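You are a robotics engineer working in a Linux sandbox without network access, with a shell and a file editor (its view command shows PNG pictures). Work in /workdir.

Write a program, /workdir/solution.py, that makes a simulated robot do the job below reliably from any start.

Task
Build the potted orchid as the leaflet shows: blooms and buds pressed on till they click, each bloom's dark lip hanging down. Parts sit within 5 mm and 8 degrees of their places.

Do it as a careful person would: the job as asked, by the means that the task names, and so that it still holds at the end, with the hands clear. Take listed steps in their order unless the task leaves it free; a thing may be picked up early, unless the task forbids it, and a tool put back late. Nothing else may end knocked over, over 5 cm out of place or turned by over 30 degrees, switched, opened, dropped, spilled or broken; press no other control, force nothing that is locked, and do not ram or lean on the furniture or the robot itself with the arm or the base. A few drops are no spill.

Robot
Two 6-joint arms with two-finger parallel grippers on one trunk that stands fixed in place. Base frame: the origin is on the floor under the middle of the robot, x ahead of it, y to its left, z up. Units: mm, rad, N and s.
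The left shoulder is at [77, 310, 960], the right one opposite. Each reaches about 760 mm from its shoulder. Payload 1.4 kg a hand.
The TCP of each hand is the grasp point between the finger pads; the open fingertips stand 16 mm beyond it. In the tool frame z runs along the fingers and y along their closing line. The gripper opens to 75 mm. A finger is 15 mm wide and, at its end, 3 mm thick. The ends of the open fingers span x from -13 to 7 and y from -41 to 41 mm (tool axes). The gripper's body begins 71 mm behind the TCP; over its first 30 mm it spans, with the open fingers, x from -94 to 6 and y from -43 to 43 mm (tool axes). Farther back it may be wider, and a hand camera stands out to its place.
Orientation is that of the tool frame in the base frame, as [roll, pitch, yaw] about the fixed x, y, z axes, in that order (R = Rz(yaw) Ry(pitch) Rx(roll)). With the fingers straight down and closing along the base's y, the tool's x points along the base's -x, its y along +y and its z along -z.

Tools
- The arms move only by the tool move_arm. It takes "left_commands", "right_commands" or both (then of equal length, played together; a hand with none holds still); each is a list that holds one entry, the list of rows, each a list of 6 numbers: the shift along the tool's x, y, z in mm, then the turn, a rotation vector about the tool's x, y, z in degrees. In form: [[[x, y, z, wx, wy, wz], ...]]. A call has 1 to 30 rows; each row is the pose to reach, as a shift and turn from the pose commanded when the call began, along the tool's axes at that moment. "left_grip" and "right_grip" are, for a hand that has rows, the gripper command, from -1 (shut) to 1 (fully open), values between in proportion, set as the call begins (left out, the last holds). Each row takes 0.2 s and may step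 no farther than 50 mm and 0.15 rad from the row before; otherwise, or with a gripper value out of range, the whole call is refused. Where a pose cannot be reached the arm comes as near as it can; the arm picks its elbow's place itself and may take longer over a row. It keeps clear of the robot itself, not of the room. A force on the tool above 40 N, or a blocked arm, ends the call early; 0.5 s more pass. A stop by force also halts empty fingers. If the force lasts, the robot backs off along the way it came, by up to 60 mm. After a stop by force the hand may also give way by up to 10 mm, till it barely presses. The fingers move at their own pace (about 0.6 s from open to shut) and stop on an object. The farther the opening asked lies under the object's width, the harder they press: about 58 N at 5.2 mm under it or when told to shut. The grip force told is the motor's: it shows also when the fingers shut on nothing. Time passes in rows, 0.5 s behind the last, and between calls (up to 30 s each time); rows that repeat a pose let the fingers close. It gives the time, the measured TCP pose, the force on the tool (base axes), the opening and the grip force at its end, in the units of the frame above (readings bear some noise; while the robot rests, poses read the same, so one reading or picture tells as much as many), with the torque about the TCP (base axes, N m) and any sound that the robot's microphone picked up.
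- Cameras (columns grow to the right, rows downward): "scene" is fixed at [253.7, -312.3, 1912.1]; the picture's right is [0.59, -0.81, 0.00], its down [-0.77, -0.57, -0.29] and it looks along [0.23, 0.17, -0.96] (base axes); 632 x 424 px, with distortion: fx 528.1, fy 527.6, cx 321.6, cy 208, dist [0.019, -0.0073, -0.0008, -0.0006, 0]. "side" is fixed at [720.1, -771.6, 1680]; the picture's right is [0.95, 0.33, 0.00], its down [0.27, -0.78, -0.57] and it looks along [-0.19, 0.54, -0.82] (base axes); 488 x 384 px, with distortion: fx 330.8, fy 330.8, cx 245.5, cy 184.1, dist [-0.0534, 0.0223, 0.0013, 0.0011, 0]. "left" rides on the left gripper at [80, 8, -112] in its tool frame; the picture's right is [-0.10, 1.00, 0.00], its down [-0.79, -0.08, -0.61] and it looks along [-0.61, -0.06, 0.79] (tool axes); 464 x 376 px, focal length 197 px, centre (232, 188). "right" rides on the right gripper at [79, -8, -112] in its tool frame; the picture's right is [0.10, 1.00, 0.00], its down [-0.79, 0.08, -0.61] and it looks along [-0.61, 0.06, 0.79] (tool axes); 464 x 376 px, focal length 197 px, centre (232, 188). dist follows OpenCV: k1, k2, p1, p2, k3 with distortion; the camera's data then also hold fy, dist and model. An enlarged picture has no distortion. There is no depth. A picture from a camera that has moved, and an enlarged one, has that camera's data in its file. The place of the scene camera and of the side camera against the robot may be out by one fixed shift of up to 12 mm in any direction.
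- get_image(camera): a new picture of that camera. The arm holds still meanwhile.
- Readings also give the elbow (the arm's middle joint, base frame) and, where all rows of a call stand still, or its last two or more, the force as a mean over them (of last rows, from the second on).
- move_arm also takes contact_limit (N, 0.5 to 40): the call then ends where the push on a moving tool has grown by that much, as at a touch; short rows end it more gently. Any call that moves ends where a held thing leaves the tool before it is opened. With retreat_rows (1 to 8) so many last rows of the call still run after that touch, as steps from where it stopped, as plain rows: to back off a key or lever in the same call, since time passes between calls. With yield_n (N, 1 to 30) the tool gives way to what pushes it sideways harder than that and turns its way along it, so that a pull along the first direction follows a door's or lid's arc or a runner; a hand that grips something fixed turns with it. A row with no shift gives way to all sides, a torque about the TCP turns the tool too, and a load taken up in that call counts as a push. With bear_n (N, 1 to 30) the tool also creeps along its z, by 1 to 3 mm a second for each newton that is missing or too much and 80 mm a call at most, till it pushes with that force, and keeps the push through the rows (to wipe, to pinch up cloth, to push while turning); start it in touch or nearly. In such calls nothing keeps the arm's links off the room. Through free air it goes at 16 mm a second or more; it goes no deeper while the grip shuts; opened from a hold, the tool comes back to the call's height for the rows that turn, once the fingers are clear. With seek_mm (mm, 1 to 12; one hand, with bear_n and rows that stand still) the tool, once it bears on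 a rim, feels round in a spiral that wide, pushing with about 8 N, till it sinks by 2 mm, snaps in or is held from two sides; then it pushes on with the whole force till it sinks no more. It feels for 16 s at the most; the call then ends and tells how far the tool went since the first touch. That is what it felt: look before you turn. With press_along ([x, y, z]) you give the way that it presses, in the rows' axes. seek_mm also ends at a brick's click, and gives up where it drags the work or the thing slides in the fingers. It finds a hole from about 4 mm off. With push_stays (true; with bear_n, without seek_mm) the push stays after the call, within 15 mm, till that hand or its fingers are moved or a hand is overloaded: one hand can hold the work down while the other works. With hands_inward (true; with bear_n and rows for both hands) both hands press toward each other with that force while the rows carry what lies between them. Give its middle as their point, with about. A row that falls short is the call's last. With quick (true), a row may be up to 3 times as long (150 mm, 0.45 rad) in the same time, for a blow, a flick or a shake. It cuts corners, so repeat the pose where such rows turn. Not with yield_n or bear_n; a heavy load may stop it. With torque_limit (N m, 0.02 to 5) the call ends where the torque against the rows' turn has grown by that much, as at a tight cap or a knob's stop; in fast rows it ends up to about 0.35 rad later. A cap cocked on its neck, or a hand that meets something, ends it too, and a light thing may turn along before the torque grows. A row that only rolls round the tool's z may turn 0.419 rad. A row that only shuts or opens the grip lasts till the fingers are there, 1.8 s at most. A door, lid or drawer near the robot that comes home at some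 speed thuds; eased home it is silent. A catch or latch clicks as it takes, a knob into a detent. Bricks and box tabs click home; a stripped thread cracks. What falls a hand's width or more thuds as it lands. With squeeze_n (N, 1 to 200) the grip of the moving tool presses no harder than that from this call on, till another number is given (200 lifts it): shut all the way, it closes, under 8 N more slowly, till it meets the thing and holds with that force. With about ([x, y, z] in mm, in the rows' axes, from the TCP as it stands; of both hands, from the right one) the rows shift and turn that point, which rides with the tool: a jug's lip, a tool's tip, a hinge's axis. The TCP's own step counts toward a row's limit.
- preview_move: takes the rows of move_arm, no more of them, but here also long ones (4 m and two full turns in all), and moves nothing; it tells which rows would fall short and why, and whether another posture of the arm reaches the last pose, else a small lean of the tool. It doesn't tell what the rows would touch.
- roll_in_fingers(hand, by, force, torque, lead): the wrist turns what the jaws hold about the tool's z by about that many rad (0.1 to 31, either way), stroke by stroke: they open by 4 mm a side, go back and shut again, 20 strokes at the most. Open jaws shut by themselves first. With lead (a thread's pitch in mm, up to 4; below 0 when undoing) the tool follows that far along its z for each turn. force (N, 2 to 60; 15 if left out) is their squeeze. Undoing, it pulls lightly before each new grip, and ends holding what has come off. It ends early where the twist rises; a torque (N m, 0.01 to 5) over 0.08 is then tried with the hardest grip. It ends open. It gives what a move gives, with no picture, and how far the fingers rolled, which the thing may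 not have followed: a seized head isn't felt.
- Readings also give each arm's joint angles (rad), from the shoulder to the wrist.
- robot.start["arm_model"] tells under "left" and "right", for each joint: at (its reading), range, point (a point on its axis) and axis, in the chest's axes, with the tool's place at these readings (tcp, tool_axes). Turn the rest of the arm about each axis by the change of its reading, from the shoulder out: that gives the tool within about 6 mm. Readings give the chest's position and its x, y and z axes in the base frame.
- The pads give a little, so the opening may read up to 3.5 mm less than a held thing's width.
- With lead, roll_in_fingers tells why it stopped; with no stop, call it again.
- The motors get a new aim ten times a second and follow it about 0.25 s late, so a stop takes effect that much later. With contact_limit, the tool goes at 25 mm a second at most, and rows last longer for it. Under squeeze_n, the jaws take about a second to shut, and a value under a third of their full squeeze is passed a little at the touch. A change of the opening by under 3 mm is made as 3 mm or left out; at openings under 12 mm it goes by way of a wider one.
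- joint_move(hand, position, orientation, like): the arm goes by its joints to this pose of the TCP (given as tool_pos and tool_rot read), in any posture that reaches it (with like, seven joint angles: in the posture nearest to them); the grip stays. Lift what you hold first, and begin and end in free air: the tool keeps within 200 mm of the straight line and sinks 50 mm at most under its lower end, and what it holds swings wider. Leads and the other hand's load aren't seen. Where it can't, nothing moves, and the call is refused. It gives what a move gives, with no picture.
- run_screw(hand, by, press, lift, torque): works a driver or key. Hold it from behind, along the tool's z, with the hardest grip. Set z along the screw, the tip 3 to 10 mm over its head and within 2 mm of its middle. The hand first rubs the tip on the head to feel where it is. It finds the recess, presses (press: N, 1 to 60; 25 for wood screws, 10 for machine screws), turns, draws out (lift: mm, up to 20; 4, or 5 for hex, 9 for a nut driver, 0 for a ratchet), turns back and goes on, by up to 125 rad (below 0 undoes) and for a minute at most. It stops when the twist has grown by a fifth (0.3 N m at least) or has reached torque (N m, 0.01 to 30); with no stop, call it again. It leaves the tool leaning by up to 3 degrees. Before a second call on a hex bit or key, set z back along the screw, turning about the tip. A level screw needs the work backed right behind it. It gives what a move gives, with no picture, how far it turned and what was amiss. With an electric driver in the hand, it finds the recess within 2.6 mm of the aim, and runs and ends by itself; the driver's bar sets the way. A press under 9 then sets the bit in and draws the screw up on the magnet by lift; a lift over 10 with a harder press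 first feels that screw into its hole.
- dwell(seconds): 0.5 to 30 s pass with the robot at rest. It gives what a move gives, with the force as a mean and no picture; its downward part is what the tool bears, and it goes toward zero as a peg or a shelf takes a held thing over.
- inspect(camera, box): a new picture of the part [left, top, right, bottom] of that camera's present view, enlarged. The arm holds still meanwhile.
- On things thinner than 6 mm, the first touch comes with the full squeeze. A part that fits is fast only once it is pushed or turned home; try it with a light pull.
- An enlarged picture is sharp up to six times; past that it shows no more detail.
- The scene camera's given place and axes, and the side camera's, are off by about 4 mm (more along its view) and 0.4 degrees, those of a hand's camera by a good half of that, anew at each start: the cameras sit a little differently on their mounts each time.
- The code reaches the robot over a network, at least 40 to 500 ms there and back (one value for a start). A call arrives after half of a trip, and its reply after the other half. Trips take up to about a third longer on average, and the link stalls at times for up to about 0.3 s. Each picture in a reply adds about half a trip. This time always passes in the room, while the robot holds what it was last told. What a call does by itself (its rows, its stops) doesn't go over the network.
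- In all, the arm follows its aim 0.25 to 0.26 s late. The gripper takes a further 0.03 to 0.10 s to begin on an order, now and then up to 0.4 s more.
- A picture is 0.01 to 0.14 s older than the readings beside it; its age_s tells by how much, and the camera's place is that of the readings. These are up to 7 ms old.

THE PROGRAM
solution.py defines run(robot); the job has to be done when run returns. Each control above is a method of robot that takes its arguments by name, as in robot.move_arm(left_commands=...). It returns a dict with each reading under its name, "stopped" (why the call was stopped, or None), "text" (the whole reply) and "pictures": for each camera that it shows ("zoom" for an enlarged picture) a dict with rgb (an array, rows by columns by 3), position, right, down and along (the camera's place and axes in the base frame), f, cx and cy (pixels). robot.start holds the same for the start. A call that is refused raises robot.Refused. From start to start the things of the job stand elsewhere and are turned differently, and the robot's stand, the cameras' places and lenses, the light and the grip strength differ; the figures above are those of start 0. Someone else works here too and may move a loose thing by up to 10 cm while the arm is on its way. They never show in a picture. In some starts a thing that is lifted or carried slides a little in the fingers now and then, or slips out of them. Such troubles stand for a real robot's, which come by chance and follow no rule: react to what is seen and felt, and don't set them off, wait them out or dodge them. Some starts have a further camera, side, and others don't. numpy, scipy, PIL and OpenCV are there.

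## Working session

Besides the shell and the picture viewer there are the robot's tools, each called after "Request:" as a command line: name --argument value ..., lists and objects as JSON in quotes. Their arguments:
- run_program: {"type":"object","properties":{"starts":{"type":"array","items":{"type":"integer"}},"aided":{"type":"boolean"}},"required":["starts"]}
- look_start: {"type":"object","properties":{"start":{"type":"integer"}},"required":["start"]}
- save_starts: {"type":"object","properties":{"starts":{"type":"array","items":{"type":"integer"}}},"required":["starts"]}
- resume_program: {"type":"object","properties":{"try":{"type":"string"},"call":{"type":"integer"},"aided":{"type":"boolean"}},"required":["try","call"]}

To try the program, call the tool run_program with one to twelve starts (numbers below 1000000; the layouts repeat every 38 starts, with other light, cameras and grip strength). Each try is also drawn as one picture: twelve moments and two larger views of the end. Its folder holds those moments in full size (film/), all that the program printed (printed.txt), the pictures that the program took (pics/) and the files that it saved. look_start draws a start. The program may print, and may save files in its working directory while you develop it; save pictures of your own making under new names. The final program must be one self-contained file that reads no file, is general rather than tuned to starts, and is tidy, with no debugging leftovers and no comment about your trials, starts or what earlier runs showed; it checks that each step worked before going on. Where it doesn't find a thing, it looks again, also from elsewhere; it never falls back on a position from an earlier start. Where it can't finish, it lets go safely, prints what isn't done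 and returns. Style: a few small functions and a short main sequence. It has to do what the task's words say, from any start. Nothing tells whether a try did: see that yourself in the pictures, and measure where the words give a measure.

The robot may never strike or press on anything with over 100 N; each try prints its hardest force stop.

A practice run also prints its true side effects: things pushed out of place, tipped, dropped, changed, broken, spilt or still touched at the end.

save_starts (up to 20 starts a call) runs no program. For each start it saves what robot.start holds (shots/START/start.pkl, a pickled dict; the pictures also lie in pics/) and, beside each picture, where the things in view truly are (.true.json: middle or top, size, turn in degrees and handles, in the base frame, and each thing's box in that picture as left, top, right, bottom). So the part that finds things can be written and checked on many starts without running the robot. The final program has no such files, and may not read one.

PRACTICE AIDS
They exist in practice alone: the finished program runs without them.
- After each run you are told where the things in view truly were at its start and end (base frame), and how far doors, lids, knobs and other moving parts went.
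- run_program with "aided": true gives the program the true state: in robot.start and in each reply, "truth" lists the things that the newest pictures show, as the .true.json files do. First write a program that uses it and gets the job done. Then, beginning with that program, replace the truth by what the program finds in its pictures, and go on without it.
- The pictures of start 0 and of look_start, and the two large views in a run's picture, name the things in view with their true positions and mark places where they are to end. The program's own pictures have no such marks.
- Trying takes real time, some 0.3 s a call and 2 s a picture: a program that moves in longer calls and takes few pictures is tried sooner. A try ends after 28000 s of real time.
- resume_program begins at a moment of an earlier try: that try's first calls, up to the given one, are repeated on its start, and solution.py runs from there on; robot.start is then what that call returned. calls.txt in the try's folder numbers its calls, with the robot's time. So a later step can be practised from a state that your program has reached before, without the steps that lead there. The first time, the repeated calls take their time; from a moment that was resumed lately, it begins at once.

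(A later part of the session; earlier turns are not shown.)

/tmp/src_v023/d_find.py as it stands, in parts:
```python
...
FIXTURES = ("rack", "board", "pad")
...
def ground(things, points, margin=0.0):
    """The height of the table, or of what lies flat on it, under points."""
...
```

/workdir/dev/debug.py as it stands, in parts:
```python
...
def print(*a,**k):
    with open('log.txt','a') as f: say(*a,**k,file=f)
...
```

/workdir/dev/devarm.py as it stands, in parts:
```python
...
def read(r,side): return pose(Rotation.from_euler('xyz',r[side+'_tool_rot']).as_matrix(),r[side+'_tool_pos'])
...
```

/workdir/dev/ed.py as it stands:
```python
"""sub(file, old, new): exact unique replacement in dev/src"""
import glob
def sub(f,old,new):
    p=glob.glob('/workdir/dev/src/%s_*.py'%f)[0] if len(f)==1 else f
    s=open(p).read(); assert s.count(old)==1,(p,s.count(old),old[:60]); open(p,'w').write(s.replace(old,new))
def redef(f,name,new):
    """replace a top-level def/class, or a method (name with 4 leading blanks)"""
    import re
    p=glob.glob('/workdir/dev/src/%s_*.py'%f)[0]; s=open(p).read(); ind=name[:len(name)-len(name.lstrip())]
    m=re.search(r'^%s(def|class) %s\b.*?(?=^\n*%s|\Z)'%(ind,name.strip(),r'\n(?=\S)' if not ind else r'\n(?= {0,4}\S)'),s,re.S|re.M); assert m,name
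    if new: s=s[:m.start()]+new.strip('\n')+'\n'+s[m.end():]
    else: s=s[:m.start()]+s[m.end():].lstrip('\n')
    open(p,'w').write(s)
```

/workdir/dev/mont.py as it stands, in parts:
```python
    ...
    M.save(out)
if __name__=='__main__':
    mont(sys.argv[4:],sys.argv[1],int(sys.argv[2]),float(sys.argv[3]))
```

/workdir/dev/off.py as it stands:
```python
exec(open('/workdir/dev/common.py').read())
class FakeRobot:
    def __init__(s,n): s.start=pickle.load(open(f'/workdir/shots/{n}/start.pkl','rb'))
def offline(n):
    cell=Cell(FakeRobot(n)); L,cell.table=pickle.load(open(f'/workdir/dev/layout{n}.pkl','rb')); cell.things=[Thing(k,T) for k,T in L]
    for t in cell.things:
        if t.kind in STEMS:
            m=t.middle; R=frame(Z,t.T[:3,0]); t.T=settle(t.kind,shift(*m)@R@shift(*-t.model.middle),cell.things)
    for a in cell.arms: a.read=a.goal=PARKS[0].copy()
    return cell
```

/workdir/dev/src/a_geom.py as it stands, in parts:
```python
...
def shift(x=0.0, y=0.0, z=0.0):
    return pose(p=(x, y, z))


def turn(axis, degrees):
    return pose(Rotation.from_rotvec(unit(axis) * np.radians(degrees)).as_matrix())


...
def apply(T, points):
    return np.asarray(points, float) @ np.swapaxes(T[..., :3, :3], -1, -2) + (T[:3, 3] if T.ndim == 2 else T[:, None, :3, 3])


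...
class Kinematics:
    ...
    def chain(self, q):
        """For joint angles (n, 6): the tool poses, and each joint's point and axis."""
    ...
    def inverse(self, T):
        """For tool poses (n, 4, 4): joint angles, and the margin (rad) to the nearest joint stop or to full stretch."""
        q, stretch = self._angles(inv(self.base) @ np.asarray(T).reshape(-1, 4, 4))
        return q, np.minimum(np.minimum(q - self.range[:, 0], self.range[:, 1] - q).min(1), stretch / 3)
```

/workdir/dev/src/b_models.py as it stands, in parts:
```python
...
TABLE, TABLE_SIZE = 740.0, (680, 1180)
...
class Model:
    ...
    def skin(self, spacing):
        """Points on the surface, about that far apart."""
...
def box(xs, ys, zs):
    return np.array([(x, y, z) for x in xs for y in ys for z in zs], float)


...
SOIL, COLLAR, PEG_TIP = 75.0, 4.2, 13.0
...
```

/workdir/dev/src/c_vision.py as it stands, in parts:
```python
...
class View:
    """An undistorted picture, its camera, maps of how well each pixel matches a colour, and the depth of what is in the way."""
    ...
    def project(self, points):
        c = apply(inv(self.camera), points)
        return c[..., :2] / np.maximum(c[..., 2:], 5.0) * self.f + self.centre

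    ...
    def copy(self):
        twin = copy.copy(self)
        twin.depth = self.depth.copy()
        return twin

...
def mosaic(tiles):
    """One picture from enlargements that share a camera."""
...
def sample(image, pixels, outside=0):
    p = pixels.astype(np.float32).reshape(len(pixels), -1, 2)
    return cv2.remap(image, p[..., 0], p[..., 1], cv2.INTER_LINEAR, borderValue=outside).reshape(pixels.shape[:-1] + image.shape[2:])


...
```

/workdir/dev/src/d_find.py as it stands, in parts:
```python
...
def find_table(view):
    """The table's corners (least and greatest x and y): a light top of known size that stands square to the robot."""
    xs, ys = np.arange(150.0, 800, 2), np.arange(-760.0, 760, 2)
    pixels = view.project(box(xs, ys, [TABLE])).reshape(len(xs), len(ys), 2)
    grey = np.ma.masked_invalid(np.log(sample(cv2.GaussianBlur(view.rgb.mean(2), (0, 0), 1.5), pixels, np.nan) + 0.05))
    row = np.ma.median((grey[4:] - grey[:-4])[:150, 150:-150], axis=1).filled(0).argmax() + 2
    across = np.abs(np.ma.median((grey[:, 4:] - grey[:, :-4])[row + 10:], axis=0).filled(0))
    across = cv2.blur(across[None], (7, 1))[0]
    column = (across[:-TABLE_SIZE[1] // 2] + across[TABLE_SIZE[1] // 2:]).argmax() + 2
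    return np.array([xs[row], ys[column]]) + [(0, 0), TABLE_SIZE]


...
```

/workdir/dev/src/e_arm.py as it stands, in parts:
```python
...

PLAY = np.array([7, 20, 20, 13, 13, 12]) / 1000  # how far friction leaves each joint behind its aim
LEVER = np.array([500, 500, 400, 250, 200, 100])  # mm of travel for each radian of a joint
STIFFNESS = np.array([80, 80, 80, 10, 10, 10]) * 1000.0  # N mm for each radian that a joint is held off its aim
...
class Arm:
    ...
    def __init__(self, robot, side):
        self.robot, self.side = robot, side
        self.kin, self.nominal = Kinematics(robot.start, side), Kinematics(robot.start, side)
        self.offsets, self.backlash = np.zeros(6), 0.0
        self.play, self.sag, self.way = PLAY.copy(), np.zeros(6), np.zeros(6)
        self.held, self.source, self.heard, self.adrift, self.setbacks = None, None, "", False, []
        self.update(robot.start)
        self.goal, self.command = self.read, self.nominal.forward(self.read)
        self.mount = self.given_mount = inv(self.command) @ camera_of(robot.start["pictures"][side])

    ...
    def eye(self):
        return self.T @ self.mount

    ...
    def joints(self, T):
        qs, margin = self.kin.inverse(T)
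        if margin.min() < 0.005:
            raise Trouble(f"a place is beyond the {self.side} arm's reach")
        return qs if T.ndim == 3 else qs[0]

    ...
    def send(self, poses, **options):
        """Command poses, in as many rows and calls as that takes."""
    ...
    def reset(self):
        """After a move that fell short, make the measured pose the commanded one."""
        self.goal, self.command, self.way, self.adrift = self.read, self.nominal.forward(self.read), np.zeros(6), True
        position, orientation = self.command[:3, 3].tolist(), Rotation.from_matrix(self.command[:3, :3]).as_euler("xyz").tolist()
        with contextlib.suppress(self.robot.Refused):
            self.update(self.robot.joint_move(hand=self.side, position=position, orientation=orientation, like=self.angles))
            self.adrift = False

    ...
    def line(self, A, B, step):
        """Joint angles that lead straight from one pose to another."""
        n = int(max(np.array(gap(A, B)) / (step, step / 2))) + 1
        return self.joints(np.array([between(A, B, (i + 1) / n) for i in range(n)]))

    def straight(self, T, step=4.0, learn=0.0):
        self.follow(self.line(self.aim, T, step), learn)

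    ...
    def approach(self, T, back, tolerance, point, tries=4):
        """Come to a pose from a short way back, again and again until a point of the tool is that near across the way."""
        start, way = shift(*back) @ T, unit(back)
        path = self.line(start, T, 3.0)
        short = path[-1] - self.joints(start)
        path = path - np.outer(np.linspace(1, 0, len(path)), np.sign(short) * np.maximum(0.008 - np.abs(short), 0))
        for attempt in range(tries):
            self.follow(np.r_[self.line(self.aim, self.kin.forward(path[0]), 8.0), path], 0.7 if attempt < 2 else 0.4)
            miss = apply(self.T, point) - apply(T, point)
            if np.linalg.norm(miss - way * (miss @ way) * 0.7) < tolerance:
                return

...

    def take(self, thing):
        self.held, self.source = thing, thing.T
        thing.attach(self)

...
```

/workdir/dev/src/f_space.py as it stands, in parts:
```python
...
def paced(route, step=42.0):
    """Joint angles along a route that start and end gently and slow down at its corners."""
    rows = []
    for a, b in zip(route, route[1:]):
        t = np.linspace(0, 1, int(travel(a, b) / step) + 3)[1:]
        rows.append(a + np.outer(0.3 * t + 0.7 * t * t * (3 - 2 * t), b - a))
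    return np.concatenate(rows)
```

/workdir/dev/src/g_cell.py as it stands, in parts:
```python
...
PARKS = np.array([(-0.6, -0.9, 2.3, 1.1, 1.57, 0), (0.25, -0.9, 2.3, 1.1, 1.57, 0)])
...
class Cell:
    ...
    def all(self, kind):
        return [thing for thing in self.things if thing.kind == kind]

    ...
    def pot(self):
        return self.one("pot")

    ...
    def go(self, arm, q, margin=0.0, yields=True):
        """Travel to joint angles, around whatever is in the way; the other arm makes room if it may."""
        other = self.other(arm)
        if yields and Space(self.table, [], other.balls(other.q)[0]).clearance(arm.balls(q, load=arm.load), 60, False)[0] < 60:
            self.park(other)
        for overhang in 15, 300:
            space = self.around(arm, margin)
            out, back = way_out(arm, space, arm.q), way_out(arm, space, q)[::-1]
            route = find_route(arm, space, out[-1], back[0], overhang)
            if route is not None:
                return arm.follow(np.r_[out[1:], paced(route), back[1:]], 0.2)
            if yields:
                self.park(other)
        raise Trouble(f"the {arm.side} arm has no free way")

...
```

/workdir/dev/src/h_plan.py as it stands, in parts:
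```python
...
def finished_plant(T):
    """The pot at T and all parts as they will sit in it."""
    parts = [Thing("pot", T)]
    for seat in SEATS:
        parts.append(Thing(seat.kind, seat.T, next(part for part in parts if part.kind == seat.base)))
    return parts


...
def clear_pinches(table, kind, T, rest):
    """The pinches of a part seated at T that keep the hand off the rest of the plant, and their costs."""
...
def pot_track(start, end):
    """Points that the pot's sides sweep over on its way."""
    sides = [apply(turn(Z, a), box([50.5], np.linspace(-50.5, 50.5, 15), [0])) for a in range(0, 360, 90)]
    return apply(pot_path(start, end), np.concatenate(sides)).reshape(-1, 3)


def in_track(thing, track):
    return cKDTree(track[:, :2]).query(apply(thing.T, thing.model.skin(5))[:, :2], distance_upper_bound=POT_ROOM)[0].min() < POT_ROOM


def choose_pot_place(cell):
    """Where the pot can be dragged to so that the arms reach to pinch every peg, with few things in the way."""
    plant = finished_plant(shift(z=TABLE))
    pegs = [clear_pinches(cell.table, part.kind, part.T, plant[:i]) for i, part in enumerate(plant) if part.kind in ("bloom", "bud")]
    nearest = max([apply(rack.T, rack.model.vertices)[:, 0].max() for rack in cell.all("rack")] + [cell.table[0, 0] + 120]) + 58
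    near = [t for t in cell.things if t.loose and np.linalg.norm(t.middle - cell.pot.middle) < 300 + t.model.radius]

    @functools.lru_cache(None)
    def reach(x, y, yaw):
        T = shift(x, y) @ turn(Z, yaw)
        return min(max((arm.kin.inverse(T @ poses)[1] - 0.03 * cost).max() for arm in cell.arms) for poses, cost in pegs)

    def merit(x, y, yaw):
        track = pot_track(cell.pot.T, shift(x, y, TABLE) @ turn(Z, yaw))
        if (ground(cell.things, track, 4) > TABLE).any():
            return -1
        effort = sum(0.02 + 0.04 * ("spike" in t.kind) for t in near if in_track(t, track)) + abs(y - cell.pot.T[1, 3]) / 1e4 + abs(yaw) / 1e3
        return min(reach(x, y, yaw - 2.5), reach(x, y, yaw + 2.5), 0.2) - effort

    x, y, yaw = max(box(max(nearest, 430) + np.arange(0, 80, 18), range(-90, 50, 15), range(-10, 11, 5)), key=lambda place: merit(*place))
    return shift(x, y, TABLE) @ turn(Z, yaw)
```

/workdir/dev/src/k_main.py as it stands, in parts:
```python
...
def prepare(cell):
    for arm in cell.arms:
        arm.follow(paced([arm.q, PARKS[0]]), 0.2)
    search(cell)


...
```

```bash
cd /workdir; cat > /tmp/a.py <<'E'
exec(open('/workdir/dev/off.py').read())
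import glob,json
def load(n):
    fs=sorted(glob.glob(f'runs/034_start{n}/pics/*_zoom.png'))[:9]; tiles=[]
    for f in fs:
        d=json.load(open(f[:-3]+'json')); d['rgb']=np.array(Image.open(f).convert('RGB')); tiles.append(d)
    return tiles
for n in (5,11,12,13,14,15,16,17,18,19):
    c=offline(n); t=load(n)
    if n==5: print({k:v for k,v in t[0].items() if k!='rgb'})
    try:
        view=View(mosaic(t),c.whites['scene'],c.scene)
    except Exception as e: print(e); break
    xs, ys = np.arange(150.0, 800, 2), np.arange(-760.0, 760, 2)
    pixels = view.project(box(xs, ys, [TABLE])).reshape(len(xs), len(ys), 2)
    grey = np.ma.masked_invalid(np.log(sample(cv2.GaussianBlur(view.rgb.mean(2), (0, 0), 1.5), pixels, np.nan) + 0.05))
    e=np.ma.median((grey[4:] - grey[:-4])[:150, 150:-150], axis=1).filled(0); o=np.argsort(-np.abs(e))[:7]
    print(n,[(int(xs[i+2]),round(float(e[i]),2)) for i in o])
    if n==14: Image.fromarray(np.clip(view.rgb*150,0,255).astype(np.uint8)).resize((632,424)).save('/tmp/m.png')
E
python /tmp/a.py
```

```text
{'position': [525.7, 6.8, 1934.4], 'right': [-0.0037, 1.0, 0.0], 'down': [0.983, 0.0036, -0.1836], 'along': [-0.1836, -0.0007, -0.983], 'f': 1673.2, 'cx': 958.5, 'cy': 620.1, 'age_s': 0.017}
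5 [(204, 0.41), (202, 0.41), (206, 0.34), (200, 0.29), (154, 0.15), (208, 0.13), (242, 0.09)]
11 [(308, 0.49), (306, 0.46), (310, 0.37), (304, 0.33), (302, 0.19), (312, 0.16), (272, -0.11)]
12 [(248, 0.58), (250, 0.55), (246, 0.49), (252, 0.38), (244, 0.2), (254, 0.1), (204, -0.09)]
13 [(254, 0.56), (252, 0.55), (256, 0.52), (250, 0.42), (258, 0.19), (178, -0.11), (248, 0.08)]
14 [(154, 0.92), (156, 0.74), (306, 0.47), (308, 0.45), (304, 0.43), (310, 0.3), (158, 0.25)]
15 [(334, 0.53), (336, 0.49), (332, 0.41), (338, 0.35), (166, 0.18), (330, 0.18), (154, 0.13)]
16 [(252, 0.55), (254, 0.51), (250, 0.43), (248, 0.23), (256, 0.22), (246, 0.06), (202, 0.05)]
17 [(248, 0.54), (250, 0.49), (246, 0.43), (244, 0.3), (252, 0.28), (254, 0.06), (416, 0.06)]
18 [(258, 0.52), (256, 0.5), (254, 0.47), (252, 0.4), (250, 0.16), (260, 0.11), (176, -0.05)]
19 [(252, 0.55), (254, 0.52), (250, 0.5), (248, 0.32), (256, 0.25), (232, -0.11), (258, 0.05)]
```

```bash
cd /workdir; cat dev/pegs.py | head -30; cat dev/lg.sh; grep -nE "MODE|soft|release|check_seat|TROUBLE|offset" runs/033_start7/log.txt | awk 'NR<=150' | cut -c1-110 | sed 's/  */ /g' | head -130
```

```text
"""peg displacement along its axis over a bloom step: python dev/pegs.py RUN"""
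import re,sys,numpy as np
P=[None]*5+[(-38.56,114.23),(-17.52,163.92),(-71.62,157.88),(-68.49,211.59),(-114.44,184.11),(-138.1,233.82),(-177.3,207.05),None,(42.12,109.62),(25.03,160.72),(77.72,148.42),(83.5,201.95),(123.19,165.83),(160.46,183.96)]
p=None
for l in open('/workdir/runs/%s/log.txt'%sys.argv[1]):
    m=re.search(r'CHECKPOINT c_build_step(\d+)',l)
    if m: p=P[int(m[1])]; c=np.zeros(3); first=True; print('\n#',m[1],end=' ')
    if not p: continue
    m=re.search(r'locate \w+ \w+ spike ([\d.]+) \[([^\]]*)\]',l)
    if m:
        v=np.array(m[2].split(),float); d=v[:3]+np.cross(np.radians(v[3:]),[*p,8])
        c=c+d*(not first); first=False; print('(%.0f %.0f %.1f'%tuple(c),end='')
    m=re.search(r'offset ([\d.]+) ([-\d.]+)',l)
    if m: print('|%s)'%m[2],end=' ')
    for k,s in (('wiggle','W'),('release','REL'),('pinch','P'),('thud','THUD'),(' approach','A')):
        if k in l: print(s,end=' ')
#!/bin/bash
# compact log: dev/lg.sh RUN_DIR [from-regex]
awk -v pat="${2:-.}" '$0~pat{f=1} f' /workdir/runs/$1/log.txt | sed 's/^ *//' | awk '
/offset/{printf "(%s %s %s) ", $3,$4,$5; next}
/ approach (left|right)/{printf "A "; next}
/wiggle/{f=$4; gsub(/[(),]|np.float64/,"",f); printf "W%s ", (f+0>0?f+0:""); next}
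/ enter /{printf "E "; next}
/locate True/{next}
/check_hold|release|watch|-> True|-> T\[|-> S\[|choose_pot|find_stop| grasp |check_seat|-> \[[0-9-]/{next}
/ shut /{printf "shut%s=%s ",$4,$7; next}
/ take /{sub(/tcp in thing/,""); printf "%s ",$0; next}
/CHECKPOINT/{printf "\n# %s call %s t %s real %s", $2,$4,$6,$12; next}
/build_step #|Traceback|  File|^File|\^\^|~~/{next}
/TXT/{printf "<%s %s %s %s> ",$3,$4,$5,$6; next}
/examine|put_in/{printf "%s %s %s ",$1,$2,$3; next}
{printf "\n%s ", substr($0,1,140)}'; echo
1:[538|1195] MODE soften
17: [557|1257] offset 4.3 26.9 1.8deg [-3.2 2.9 26.9 -0.3 -0.1 -1.7]
20: [562|1264] offset 0.9 10.9 0.3deg [-0.8 -0.5 10.9 -0. 0. -0.3]
23: [565|1270] offset 0.5 6.3 1.5deg [-0.4 -0.3 6.3 0.9 1.1 -0.5]
26: [568|1276] offset 0.5 2.4 2.6deg [-0.2 -0.4 2.4 0.9 2.2 1. ]
27: [569|1278] soft 6 42.8 7.4
29: [571|1278] offset 0.4 2.4 2.9deg [-0.3 -0.3 2.4 1.1 2.3 1.3]
30: [572|1281] soft 3 42.8 7.8
32: [574|1281] offset 0.3 2.3 2.9deg [-0.3 -0.1 2.3 1.3 2.3 1.2]
33: [575|1283] soft 1 42.8 5.8
35: [577|1283] offset 0.3 2.4 3.0deg [-0.2 -0.2 2.4 1.2 2.4 1.4]
36: [578|1286] release left tall spike@[505 17 898]
37: [580|1290] check_seat [left,right] #5 bloom
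39: [582|1290] offset 0.1 3.6 4.9deg [-0. -0.1 3.6 4.7 0.4 1.4]
47: [594|1323] offset 0.2 3.4 4.8deg [-0.1 0.2 3.4 4.7 0.1 0.7]
49: [594|1323] check_seat [right] #5 bloom
51: [595|1323] offset 0.2 0.3 1.0deg [-0.1 -0.1 0.3 -0.8 -0.5 0.4]
53:[595|1323] MODE unload
69: [613|1377] offset 3.6 26.0 1.3deg [ 1.4 3.3 26. 0.3 -1.1 -0.6]
72: [618|1385] offset 2.3 10.8 1.0deg [ 1.7 -1.6 10.8 -0. 0.7 -0.8]
75: [623|1392] offset 2.4 11.9 0.5deg [-1.3 -2. 11.9 -0.2 0.4 -0.3]
78: [628|1400] offset 0.8 10.7 0.4deg [ 0.7 0.4 10.7 0.1 0. -0.4]
81: [631|1406] offset 1.5 8.9 1.8deg [-0.2 1.4 8.9 1.6 -0. 0.9]
84: [634|1411] offset 0.5 7.2 1.1deg [-0.2 0.4 7.2 0.7 0.8 0.3]
87: [637|1417] offset 0.4 2.3 1.7deg [-0.1 0.4 2.3 1.1 -0.4 1.3]
88: [637|1417] offset 0.4 2.3 1.7deg [-0.1 0.4 2.3 1.1 -0.4 1.3]
90: [640|1420] offset 0.4 2.3 1.8deg [ 0. 0.4 2.3 1.1 -0.6 1.3]
92: [643|1422] offset 0.3 2.4 1.7deg [ 0.1 0.3 2.4 1. -0.7 1.3]
94: [646|1425] offset 0.2 2.5 1.4deg [-0. 0.2 2.5 0.4 -0.6 1.2]
96: [649|1427] offset 0.2 2.5 1.3deg [-0.2 0.1 2.5 -0. -0.6 1.1]
98: [652|1430] offset 0.4 2.6 1.2deg [-0.3 0.2 2.6 -0.6 -0.4 0.9]
100: [656|1435] release left tall spike@[496 18 897]
101: [658|1438] check_seat [left,right] #6 bloom
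103: [660|1438] offset 0.5 3.8 5.2deg [ 0.1 0.5 3.8 5.1 -0.8 0.8]
111: [673|1478] offset 0.2 3.6 5.3deg [ 0.1 0.2 3.6 5.2 -0.9 -0. ]
113: [673|1478] check_seat [right] #6 bloom
118: [677|1487] offset 0.2 0.6 0.6deg [-0. 0.2 0.6 -0.3 -0.1 -0.5]
120:[677|1487] MODE soften
136: [698|1547] offset 0.6 28.8 1.1deg [-0.6 0.1 28.8 -0.8 0.6 0.2]
139: [703|1555] offset 4.1 12.7 0.8deg [-0.3 -4.1 12.7 0.1 0.8 0.1]
142: [707|1560] offset 0.3 10.7 0.5deg [-0.3 -0.1 10.7 0.3 -0.4 0.1]
145: [710|1566] offset 1.2 8.9 1.4deg [-0.2 -1.2 8.9 1.3 0.1 -0.6]
148: [713|1572] offset 3.4 9.0 4.9deg [ 0.4 -3.3 9. -0.1 4.8 0.8]
151: [718|1579] offset 2.7 9.4 1.3deg [ 0.3 2.7 9.4 0.1 -1.2 -0.5]
154: [723|1587] offset 0.5 5.5 3.8deg [ 0.3 0.3 5.5 -0.1 -3.7 -1. ]
157: [726|1593] offset 0.2 5.1 1.6deg [ 0.2 -0.1 5.1 1.2 1.1 0.1]
160: [729|1599] offset 0.2 2.1 1.0deg [ 0.2 -0.1 2.1 -0.1 1. 0.1]
161: [730|1601] soft 6 42.1 7.5
163: [732|1601] offset 0.2 2.0 1.4deg [0.2 0. 2. 0. 1.4 0.1]
164: [733|1604] soft 3 42.1 8.2
166: [735|1604] offset 0.2 2.2 2.2deg [ 0.2 0.1 2.2 -0.2 2.2 0.3]
167: [736|1606] soft 1 42.5 6.2
169: [738|1606] offset 0.3 2.3 2.5deg [ 0.2 0.3 2.3 -0.4 2.4 0.2]
170: [739|1609] release right tall spike@[507 15 900]
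171: [741|1612] check_seat [right,left] #7 bloom
173: [743|1612] offset 0.2 2.9 3.7deg [0. 0.2 2.9 3.6 0.1 0.7]
181: [754|1645] offset 0.3 3.3 5.4deg [ 0.1 0.3 3.3 5.3 -0.6 0.1]
183: [754|1645] check_seat [right] #7 bloom
185: [755|1645] offset 1.4 1.1 7.2deg [-1. 1. 1.1 5.2 1.1 4.8]
187:[755|1645] MODE unload
203: [773|1688] offset 4.5 27.4 1.1deg [ 3.3 3. 27.4 -0.1 1.1 0. ]
206: [778|1696] offset 0.4 10.8 0.4deg [ 0. 0.4 10.8 -0.4 -0. 0. ]
209: [781|1701] offset 0.4 5.7 0.7deg [ 0.2 0.3 5.7 0.5 -0.4 0.1]
212: [784|1707] offset 0.4 1.8 0.9deg [ 0.3 0.3 1.8 0.2 0.6 -0.7]
213: [784|1707] offset 0.4 1.8 0.9deg [ 0.3 0.3 1.8 0.2 0.6 -0.7]
215: [787|1710] offset 0.4 1.7 1.5deg [ 0.2 -0.3 1.7 -0.1 1.4 -0.5]
217: [790|1712] offset 0.4 1.7 1.2deg [ 0.1 -0.4 1.7 -0.2 1.1 -0.5]
219: [793|1715] offset 0.4 1.7 1.4deg [ 0.1 -0.4 1.7 -0.4 1.2 -0.5]
221: [796|1718] offset 0.5 1.7 1.4deg [ 0.2 -0.5 1.7 -1. 0.8 -0.5]
223: [799|1720] offset 0.5 1.6 1.5deg [ 0.2 -0.5 1.6 -1.3 0.7 -0.3]
225: [803|1725] release right tall spike@[498 16 899]
226: [805|1728] check_seat [right,left] #8 bloom
228: [807|1728] offset 0.2 3.2 4.4deg [ 0.1 0.2 3.2 4.3 -0.8 -0.2]
236: [821|1767] offset 0.4 3.2 5.0deg [ 0.1 0.4 3.2 4.9 -0.6 0.9]
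238: [821|1767] check_seat [left] #8 bloom
243: [824|1774] offset 0.5 0.7 0.9deg [-0.1 0.4 0.7 -0.2 -0.2 -0.8]
245:[824|1774] MODE soften
261: [841|1820] offset 5.0 30.1 1.6deg [-1.2 -4.8 30.1 -0.7 0.1 -1.4]
264: [846|1828] offset 0.6 10.0 0.8deg [-0.6 0.1 10. 0.3 0.6 -0.5]
267: [849|1833] offset 0.5 5.3 0.9deg [-0.3 -0.4 5.3 0.4 -0. -0.8]
270: [852|1839] offset 0.4 1.5 0.7deg [-0.3 -0.1 1.5 0.6 0.3 -0. ]
271: [853|1842] soft 6 42.5 7.1
273: [855|1842] offset 0.4 1.6 1.1deg [-0.3 -0.2 1.6 0.9 0.6 0. ]
274: [856|1844] soft 3 42.5 7.1
276: [858|1844] offset 0.4 1.4 1.2deg [-0.3 -0.2 1.4 1.1 0.5 0.1]
277: [859|1846] soft 1 42.5 5.9
279: [861|1846] offset 0.4 1.4 1.4deg [-0.4 -0.1 1.4 1.4 0.5 0. ]
280: [862|1849] release left tall spike@[499 18 898]
281: [864|1853] check_seat [left,right] #9 bloom
283: [866|1853] offset 0.1 2.8 5.5deg [-0. -0. 2.8 5.5 -0.4 0.1]
291: [880|1895] offset 0.1 2.8 5.5deg [-0. -0. 2.8 5.5 -0.4 0.1]
293: [880|1895] check_seat [left] #9 bloom
298: [883|1901] offset 0.2 0.2 1.3deg [-0.2 -0.1 0.2 -0.1 -0.1 -1.3]
300:[883|1901] MODE unload
316: [900|1944] offset 1.8 28.8 1.0deg [-0.6 1.7 28.8 -0.1 0.7 -0.7]
319: [905|1952] offset 0.4 11.7 0.2deg [-0.2 0.3 11.7 -0.1 -0.1 -0.2]
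322: [908|1958] offset 0.2 6.9 0.7deg [-0.1 0.2 6.9 0.5 0.3 -0.4]
325: [911|1963] offset 0.5 1.8 0.7deg [0.1 0.5 1.8 0.3 0.5 0.2]
326: [911|1963] offset 0.5 1.8 0.7deg [0.1 0.5 1.8 0.3 0.5 0.2]
328: [914|1966] offset 0.2 1.8 0.3deg [-0.2 0.2 1.8 0. 0.2 0.3]
330: [917|1969] offset 0.2 1.8 0.4deg [-0.1 0.1 1.8 -0.1 0.2 0.4]
332: [920|1971] offset 0.4 1.9 0.7deg [-0. 0.4 1.9 -0.2 -0.2 0.6]
334: [923|1974] offset 0.4 2.4 0.6deg [-0. 0.4 2.4 -0.4 -0.2 0.5]
336: [926|1976] offset 0.4 2.5 0.9deg [ 0. 0.4 2.5 -0.6 -0.1 0.6]
338: [930|1981] release left tall spike@[499 17 900]
339: [932|1985] check_seat [left,right] #10 bloom
341: [934|1985] offset 0.5 3.5 5.3deg [ 0.3 0.3 3.5 5. -1.1 1.2]
349: [946|2019] offset 0.5 3.6 5.0deg [ 0.3 0.4 3.6 4.9 -0.5 1.2]
351: [946|2019] check_seat [left] #10 bloom
356: [949|2022] offset 0.1 0.6 2.3deg [-0.1 0. 0.6 -0.1 -0. 2.3]
358:[949|2022] MODE soften
374: [965|2058] offset 1.7 28.2 2.8deg [ 1.2 1.3 28.2 3.9 -1. 159.5]
377: [969|2064] offset 0.7 11.3 0.5deg [ -0. 0.7 11.3 0.6 -0.3 160.1]
380: [972|2070] offset 2.6 9.1 1.6deg [ -2.5 -0.7 9.1 2.3 -0.1 160.1]
383: [975|2076] offset 4.1 9.3 2.4deg [ -3.6 -1.8 9.3 3.4 0.7 160.3]
386: [980|2084] offset 0.5 7.6 1.5deg [ 0.3 0.4 7.6 -1.5 -1.6 159.5]
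389: [983|2090] offset 0.2 2.3 1.5deg [ 0.2 -0.1 2.3 2. -0.6 159.8]
390: [984|2092] soft 6 14.8 7.6
392: [986|2092] offset 0.3 2.3 1.9deg [ 0.2 -0.1 2.3 2.7 -0.4 159.7]
393: [987|2095] soft 3 14.8 7.5
395: [989|2095] offset 0.2 2.3 1.9deg [ 0.2 -0.1 2.3 2.7 -0.2 159.7]
396: [990|2097] soft 1 14.8 6.1
398: [992|2097] offset 0.3 2.1 1.7deg [ 0.2 -0.2 2.1 2.4 -0. 159.7]
399: [993|2100] release left tall spike@[503 18 899]
400: [995|2104] check_seat [left,right] #11 bud
402: [997|2104] offset 0.6 2.1 5.2deg [ -0.2 0.5 2.1 2.2 -7. 158.9]
410: [1007|2129] offset 0.6 2.1 5.5deg [ 0.1 0.6 2.1 1.1 -7.6 158.5]
412: [1007|2129] check_seat [left] #11 bud
414: [1008|2129] offset 0.6 0.1 5.4deg [ -0. 0.6 0.1 2.8 -7.2 158.6]
431: [1026|2184] offset 4.2 50.5 2.9deg [-0.9 50.5 4.2 -2.9 0.2 0.3]
```

```bash
cd /workdir; cat dev/g5.py; time python dev/g5.py 2>&1 | head -60
```

```text
exec(open('/workdir/dev/off.py').read())
tr=pickle.load(open('/workdir/runs/033_start7/trace.pkl','rb'))
for n in (566,609,700,1140,1195,1250,1320,1358,1380):
    r=min(tr,key=lambda r:abs(r[0]-n)); print(r[0],r[1],r[3])
cell=offline(3); A=cell.arms; print(A[0].kin.range.T)
plant=finished_plant(shift(z=TABLE)); far=(np.array([-900,-900]),np.array([900,900]))
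pegs=[clear_pinches(far,p.kind,p.T,plant[:i]) for i,p in enumerate(plant) if p.kind in('bloom','bud')]
def free(i,rest):
    seat=SEATS[i]; st=seat_station(far,seat,rest); g=grasps_of(seat.kind); k=np.flatnonzero(g.cost<WEAK); P=st.poses[0]@g.T[k]
    for out,back,least in (0,0,-2.6),(0,40,4),(1,0,2),(0,4,0),(0,18,1.5),(.5,0,1):
        b=carry(shift(*out*st.away)@P@shift(z=-back),hand_balls(g.release[k])); ok=(st.space.clearance(b,6,False)>least)&((b[...,2]-b[...,3]).min(1)>TABLE+3); P,k=P[ok],k[ok]
    return P,g.cost[k],st.away
L={'0 first':free(0,plant[:1]),'1 second':free(1,plant[:2]),'1 first':free(1,plant[:1]),'0 second':free(0,[plant[0],plant[2]]),'3':free(3,plant[:4]),'2':free(2,plant[:3])}
B=[free(i,plant[:i+1]) for i,s in enumerate(SEATS) if s.kind=='bloom']
def m(T,P,c,away=None):
    out=[]
    for a in A:
        q,mg=a.kin.inverse(T@P)
        if away is not None: mg=np.minimum(mg,a.kin.inverse(T@shift(*away)@P)[1]+0.04)
        out.append((mg-0.03*c).max())
    return max(out)
ys=range(-180,151,30)
for yaw in (0,10,-10):
  print('yaw',yaw,'   y:',' '.join('%16d'%y for y in ys))
  for x in (460,490,520,545):
    row=[]
    for y in ys:
        T=shift(x,y)@turn(Z,yaw); l={k:m(T,*v) for k,v in L.items()}
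        row.append('%3.0f %3.0f %3.0f %3.0f|'%tuple(100*np.array([min(m(T,*p) for p in pegs),min(m(T,*b) for b in B),max(min(l['0 first'],l['1 second']),min(l['1 first'],l['0 second'])),l['3']])))
    print('   x',x,'  ',' '.join(row))
566 left [ 0.97  0.77  2.02 -1.25  2.53 -0.37]
609 left [ 1.1   0.87  1.77 -1.15  2.76 -1.67]
700 right [ 0.99  0.67  2.07 -1.26  2.59 -0.71]
1141 right [ 0.76  0.44  2.38 -1.2   2.44 -0.95]
1196 left [ 1.1   0.94  1.46 -0.88  2.66  0.28]
1250 left [ 1.14  0.91  1.54 -1.12  2.8   1.12]
1320 left [ 1.12  1.04  1.38 -0.93  2.69  1.48]
1358 left [ 1.12  1.03  1.35 -0.9   2.69  1.49]
1380 left [ 1.12  1.04  1.37 -0.96  2.7   1.47]
[[-2.58 -1.54  0.03 -1.54  0.03 -2.06]
 [ 3.02  2.06  3.05  1.54  3.11  2.06]]
yaw 0    y:             -180             -150             -120              -90              -60              -30                0               30               60               90              120              150
   x 460     36  63  39  38|  35  61  38  36|  37  62  36  34|  37  62  33  31|  31  63  30  27|  28  63  27  23|  25  63  22  16|  20  63  27  22|  14  63  30  27|   3  63  33  31|   7  62  36  34|  13  63  38  36|
   x 490     30  62  33  32|  29  62  31  30|  31  63  29  27|  33  63  27  24|  29  63  23  19|  21  63  19  12|  16  63  11  -3|  10  63  18  12|  -5  63  23  19|   0  63  27  24|   6  62  29  27|  12  63  31  30|
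   x 520     24  61  25  25|  22  59  24  22|  22  62  25  19|  26  61  18  13|  26  61  12   1|  15  61   6  -7|   2  63  -0 -11|  -8  61   5  -7| -12  60  12  -2|  -4  61  18  13|   8  62  25  19|  14  60  24  22|
   x 545     16  59  17  16|  15  57  14  12|  18  59  20   4|  19  58  19  -4|  21  58  13  -9|  16  59   7 -12|   4  60   2 -16|  -7  59   7 -12| -13  58  13  -9| -14  58  19  -4| -15  60  20   4|  -4  58  15  12|
yaw 10    y:             -180             -150             -120              -90              -60              -30                0               30               60               90              120              150
   x 460     35  63  38  39|  34  62  39  37|  32  61  38  34|  30  62  34  31|  27  62  29  27|  30  63  25  23|  30  63  24  16|  21  64  28  22|   8  63  32  27|  -3  63  35  31| -10  62  37  34|  -4  61  39  36|
   x 490     29  63  31  32|  28  63  32  30|  26  63  31  27|  23  63  29  24|  20  63  27  19|  21  64  23  12|  21  63  17  -3|  23  63  21  11|  12  62  25  19|   1  62  28  24|  -9  63  31  27|  -1  61  33  30|
   x 520     21  63  24  25|  21  63  24  22|  18  62  23  19|  14  63  21  13|  11  62  18   2|  16  62  15  -7|  17  62   8 -11|  13  61   6  -7|  15  59  15  -2|   4  59  20  13|  -6  60  23  18|  -3  58  25  22|
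   x 545     12  63  15  17|  13  61  16  12|   7  61  13   5|  -3  61   9  -4|   3  59   2  -8|  11  59  -4 -12|  14  60  -8 -16|  11  58  -8 -13|   6  56  -3  -9|   7  57   7  -4|  -3  57  13   3| -10  56  17  12|
yaw -10    y:             -180             -150             -120              -90              -60              -30                0               30               60               90              120              150
   x 460     39  61  40  38|  39  61  39  36|  37  61  37  34|  36  63  35  31|  34  62  32  27|  31  62  28  22|  27  63  24  16|  23  63  25  23|  17  63  29  27|  15  63  33  31|  21  63  38  34|  27  61  39  36|
   x 490     36  58  34  32|  34  60  33  30|  32  62  31  27|  30  62  28  24|  27  62  25  19|  24  64  21  11|  20  64  17  -3|  14  63  23  12|  10  63  27  19|  18  63  29  24|  20  63  31  27|  24  63  32  30|
   x 520     30  56  27  25|  30  58  25  22|  25  59  23  19|  22  59  20  13|  19  59  15  -2|  15  60   6  -7|   9  63   8 -11|  -6  62  15  -7|  -9  61  18   1|  -1  62  21  13|  10  63  23  19|  16  61  24  22|
   x 545     26  57  20  16|  24  57  17  12|  18  57  14   3|  14  57   7  -4|   9  57  -3  -9|   1  58  -8 -12|  -8  59  -8 -16| -11  59  -4 -12| -13  59   1  -9| -14  60   9  -4| -15  61  13   4|  -1  59  16  12|
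real	1m11.235s
user	1m11.254s
sys	0m0.356s
```

```bash
cd /workdir; cat > /tmp/e.py <<'E'
import sys; sys.path.insert(0,'/workdir/dev')
from ed import *
# table edge
sub('d','''    row = np.ma.median((grey[4:] - grey[:-4])[:150, 150:-150], axis=1).filled(0).argmax() + 2
''','''    rise = np.ma.median((grey[4:] - grey[:-4])[:150, 150:-150], axis=1).filled(0)
    row = np.flatnonzero(rise >= min(0.3, 0.8 * rise.max()))[-1] + 1
''')
# friction
sub('e','''PLAY = np.array([7, 20, 20, 13, 13, 12]) / 1000  # how far friction leaves each joint behind its aim
''','''PLAY = np.array([[6.2, 5, 5, 9, 14, 11], [0, 2.1, 2.3, 8.5, 0, 0]]) / 1000  # how far friction leaves each joint behind, and more for each N m
SAG = np.array([[0, 2, 0, 0, 0, 0], [0, -0.6, -0.7, 0, 0, 0]]) / 1000  # how far each joint has to be aimed off, and more for each N m
''')
sub('e','self.play, self.sag, self.way = PLAY.copy(), np.zeros(6), np.zeros(6)','self.trim, self.way = np.zeros(6), np.zeros(6)')
redef('e','    follow','''
    def bearing(self, qs):
        """The torques (N m) that the arm's own weight puts on its joints."""
        T, p, axes = self.kin.chain(qs)
        masses = (1.2, (p[:, 1] + p[:, 2]) / 2, 1), (1.0, (p[:, 2] + p[:, 3]) / 2, 2), (0.6, p[:, 4], 3), (0.8, T[:, :3, 3] - 130 * T[:, :3, 2], 5)
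        return sum(0.0098 * kg * np.sum(np.cross(at[:, None] - p, -Z) * axes, 2) * (np.arange(6) <= last) for kg, at, last in masses)

    def follow(self, path, learn=0.0, ahead=0.0):
        """Drive through joint angles, aiming past each by what friction holds back and by ahead; learn from where the arm ends."""
        if self.adrift:
            self.reset()
        aims, torques = [], self.bearing(path)
        plays, sags = PLAY[0] + PLAY[1] * np.abs(torques), SAG[0] + SAG[1] * torques + self.trim
        for q, play, sag, more in zip(path - self.offsets, plays, sags, np.broadcast_to(ahead, path.shape)):
            way = np.where(np.abs(q - self.goal) > 2e-4, np.sign(q - self.goal), self.way)
            if not aims and (way != self.way).any():
                aims.append(self.goal + sag + play * way)
            self.way, self.goal = way, q
            aims.append(q + more + sag + play * way - self.backlash * way * np.eye(6)[0])
        self.send(self.nominal.chain(aims + aims[-1:])[0])
        self.trim = np.clip(self.trim + learn * (path[-1] - self.q), -0.015, 0.015)
''')
sub('e','np.maximum(0.008 - np.abs(short), 0)','np.maximum(0.012 - np.abs(short), 0)')
sub('e','''    def straight(self, T, step=4.0, learn=0.0):
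        self.follow(self.line(self.aim, T, step), learn)''','''    def straight(self, T, step=4.0):
        self.follow(self.line(self.aim, T, step))''')
sub('e','''    def take(self, thing):''','''    def slacken(self):
        """Keep hold, but as lightly as the fingers can."""
        for force in 4, 1:
            self.send([self.command] * 3, **{self.side + "_grip": -1, "squeeze_n": force})

    def take(self, thing):''')
sub('g','''                return arm.follow(np.r_[out[1:], paced(route), back[1:]], 0.2)''','''                arm.trim = np.zeros(6)
                return arm.follow(np.r_[out[1:], paced(route), back[1:]])''')
sub('k','arm.follow(paced([arm.q, PARKS[0]]), 0.2)','arm.follow(paced([arm.q, PARKS[0]]))')
# pot place
redef('h','choose_pot_place','''
def choose_pot_place(cell):
    """Where the pot can be dragged to so that the arms reach its slots from above and pinch every peg, with few things in the way."""
    plant = finished_plant(shift(z=TABLE))
    needs = [clear_pinches(cell.table, part.kind, part.T, plant[:i]) for i, part in enumerate(plant) if part.kind in ("bloom", "bud")]
    needs.append((np.array([shift(-24, 0, TABLE + SOIL + 20) @ turn(Y, 180) @ turn(Z, roll) for roll in (0, 180)]), 0))
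    nearest = max([apply(rack.T, rack.model.vertices)[:, 0].max() for rack in cell.all("rack")] + [cell.table[0, 0] + 120]) + 58
    near = [t for t in cell.things if t.loose and np.linalg.norm(t.middle - cell.pot.middle) < 350 + t.model.radius]

    @functools.lru_cache(None)
    def reach(x, y, yaw):
        T = shift(x, y) @ turn(Z, yaw)
        return min(max((arm.kin.inverse(T @ poses)[1] - 0.03 * cost).max() for arm in cell.arms) for poses, cost in needs)

    def merit(x, y, yaw):
        track = pot_track(cell.pot.T, shift(x, y, TABLE) @ turn(Z, yaw))
        if (ground(cell.things, track, 4) > TABLE).any():
            return -1
        effort = sum(0.02 + 0.04 * ("spike" in t.kind) for t in near if in_track(t, track)) + abs(y - cell.pot.T[1, 3]) / 8e3 + abs(yaw) / 1e3
        return min(reach(x, y, yaw - 2.5), reach(x, y, yaw + 2.5), 0.2) - effort

    x, y, yaw = max(box(max(nearest, 430) + np.arange(0, 60, 18), range(-165, 166, 15), range(-10, 11, 5)), key=lambda place: merit(*place))
    return shift(x, y, TABLE) @ turn(Z, yaw)
''')
E
python /tmp/e.py; cat dev/common.py | head -20; cat > dev/g8.py <<'E'
exec(open('/workdir/dev/off.py').read())
def draw_layout(cell,place=None):
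    im=np.full((330,560,3),255,np.uint8); px=lambda p:np.c_[280-p[:,1]*0.42,330-(p[:,0]-100)*0.42].astype(np.int32)
    cv2.polylines(im,[px(box(cell.table[:,0],cell.table[:,1],[0])[[0,1,3,2]])],True,(0,0,0))
    for b in (300,-300):
        for r in (490,690): cv2.circle(im,tuple(px(np.array([[60,b]]))[0].tolist()),int(r*.42),(200,200,255))
    col={'bloom':(255,0,200),'bud':(200,150,0),'pot':(90,60,0),'leaflet':(150,150,150)}
    for t in sorted(cell.things,key=lambda t:t.kind not in FIXTURES):
        for piece,_ in t.model.pieces: cv2.fillConvexPoly(im,cv2.convexHull(px(apply(t.T,t.model.vertices[piece]))),(230,210,170) if t.kind in FIXTURES else col.get(t.kind,(0,130,0)))
    if place is not None:
        for t in finished_plant(place):
            for x,y in px(apply(t.T,t.model.skin(9))): im[np.clip(y,0,329),np.clip(x,0,559)]=(255,0,0)
    return im
if __name__=='__main__':
  ims=[]
  for n in map(int,sys.argv[2:]):
    cell=offline(n)
    if cell.pot.T[0,0]<0: cell.pot.T=cell.pot.T@turn(Z,180)
    t=time.time(); P=choose_pot_place(cell); tr=pot_track(cell.pot.T,P)
    print(n,cell.pot.T[:2,3].round(),'->',P[:2,3].round(),round(np.degrees(np.arctan2(P[1,0],P[0,0]))),[t.kind for t in cell.things if t.loose and in_track(t,tr)],'%.0fs'%(time.time()-t),flush=True)
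    im=draw_layout(cell,P); cv2.putText(im,str(n),(5,20),0,0.7,(0,0,0),2); ims.append(im)
  while len(ims)%3: ims.append(ims[0]*0)
  Image.fromarray(np.vstack([np.hstack(ims[i:i+3]) for i in range(0,len(ims),3)])).save(sys.argv[1])
E
(python dev/g8.py /tmp/l1.png 0 1 2 3 4 5 6 7 8 > /tmp/o1 &  python dev/g8.py /tmp/l2.png 9 10 11 12 13 14 15 16 17 18 19 > /tmp/o2; wait); cat /tmp/o1 /tmp/o2
```

```text
import glob,pickle,json,sys,time
for f in sorted(glob.glob('/workdir/dev/src/*.py')): exec(compile(open(f).read(),f,'exec'))
exec(open('/workdir/dev/debug.py').read()); print=say
from PIL import Image
np.set_printoptions(precision=2,suppress=True,linewidth=200)
def loadpic(path):
    p=json.load(open(path[:-4]+'.json')); p['rgb']=np.array(Image.open(path).convert('RGB')); return p
def draw(view,model,T,img=None,col=(255,255,0),up=1):
    if img is None: img=np.clip(view.rgb*170,0,255).astype(np.uint8).copy(); img=cv2.resize(img,None,fx=up,fy=up,interpolation=cv2.INTER_CUBIC)
    a,n,c=outline(view,model,T,3)
    if len(a):
      for p in view.project(apply(T,a)):
        x,y=np.round((p+.5)*up-.5).astype(int)
        if 0<=x<img.shape[1] and 0<=y<img.shape[0]: img[y,x]=col
    return img
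def sheet(imgs,out,cols=4,scale=1):
    if scale!=1: imgs=[cv2.resize(i,None,fx=scale,fy=scale,interpolation=cv2.INTER_AREA) for i in imgs]
    h=max(i.shape[0] for i in imgs);w=max(i.shape[1] for i in imgs); rows=(len(imgs)+cols-1)//cols
    M=np.zeros((h*rows,w*cols,3),np.uint8)
    for k,i in enumerate(imgs): M[(k//cols)*h:(k//cols)*h+i.shape[0],(k%cols)*w:(k%cols)*w+i.shape[1]]=i
0 [633. -43.] -> [ 524. -150.] 0 ['long leaf', 'short leaf'] 9s
1 [621.  76.] -> [ 523. -105.] -5 ['short spike', 'long leaf', 'short leaf', 'short leaf'] 8s
2 [487.  -3.] -> [438. -30.] 0 ['short leaf', 'long leaf'] 8s
3 [576. -94.] -> [ 489. -120.] 0 ['long leaf', 'short leaf'] 9s
4 [593. 111.] -> [506. 150.] -5 ['long leaf'] 10s
5 [473.  44.] -> [448.  45.] 0 [] 10s
6 [594. -46.] -> [ 500. -150.] 0 ['bloom', 'short leaf', 'short leaf'] 9s
7 [578. -58.] -> [ 487. -120.] 0 ['bloom'] 10s
8 [595. -50.] -> [ 489. -120.] 0 ['bloom', 'long leaf', 'short leaf'] 9s
9 [506. -87.] -> [ 484. -105.] 0 [] 11s
10 [520.  22.] -> [430.  15.] 0 ['long leaf'] 9s
11 [615.  48.] -> [504. 165.] -5 ['bloom', 'long leaf'] 9s
12 [562.  37.] -> [466. -75.] 0 ['bloom'] 10s
13 [519.  26.] -> [450.  45.] -5 ['long leaf'] 9s
14 [608. -59.] -> [ 522. -150.] 0 ['bloom', 'long leaf'] 10s
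15 [632.  77.] -> [513. 135.] 0 ['long leaf', 'short leaf'] 9s
16 [560. -73.] -> [484. -90.] 0 ['bloom'] 9s
17 [523.  44.] -> [484. 135.] -10 ['long leaf'] 10s
18 [555. -23.] -> [454. -45.] 0 ['long leaf'] 9s
19 [526.  59.] -> [430.  60.] 0 ['long leaf'] 9s
```

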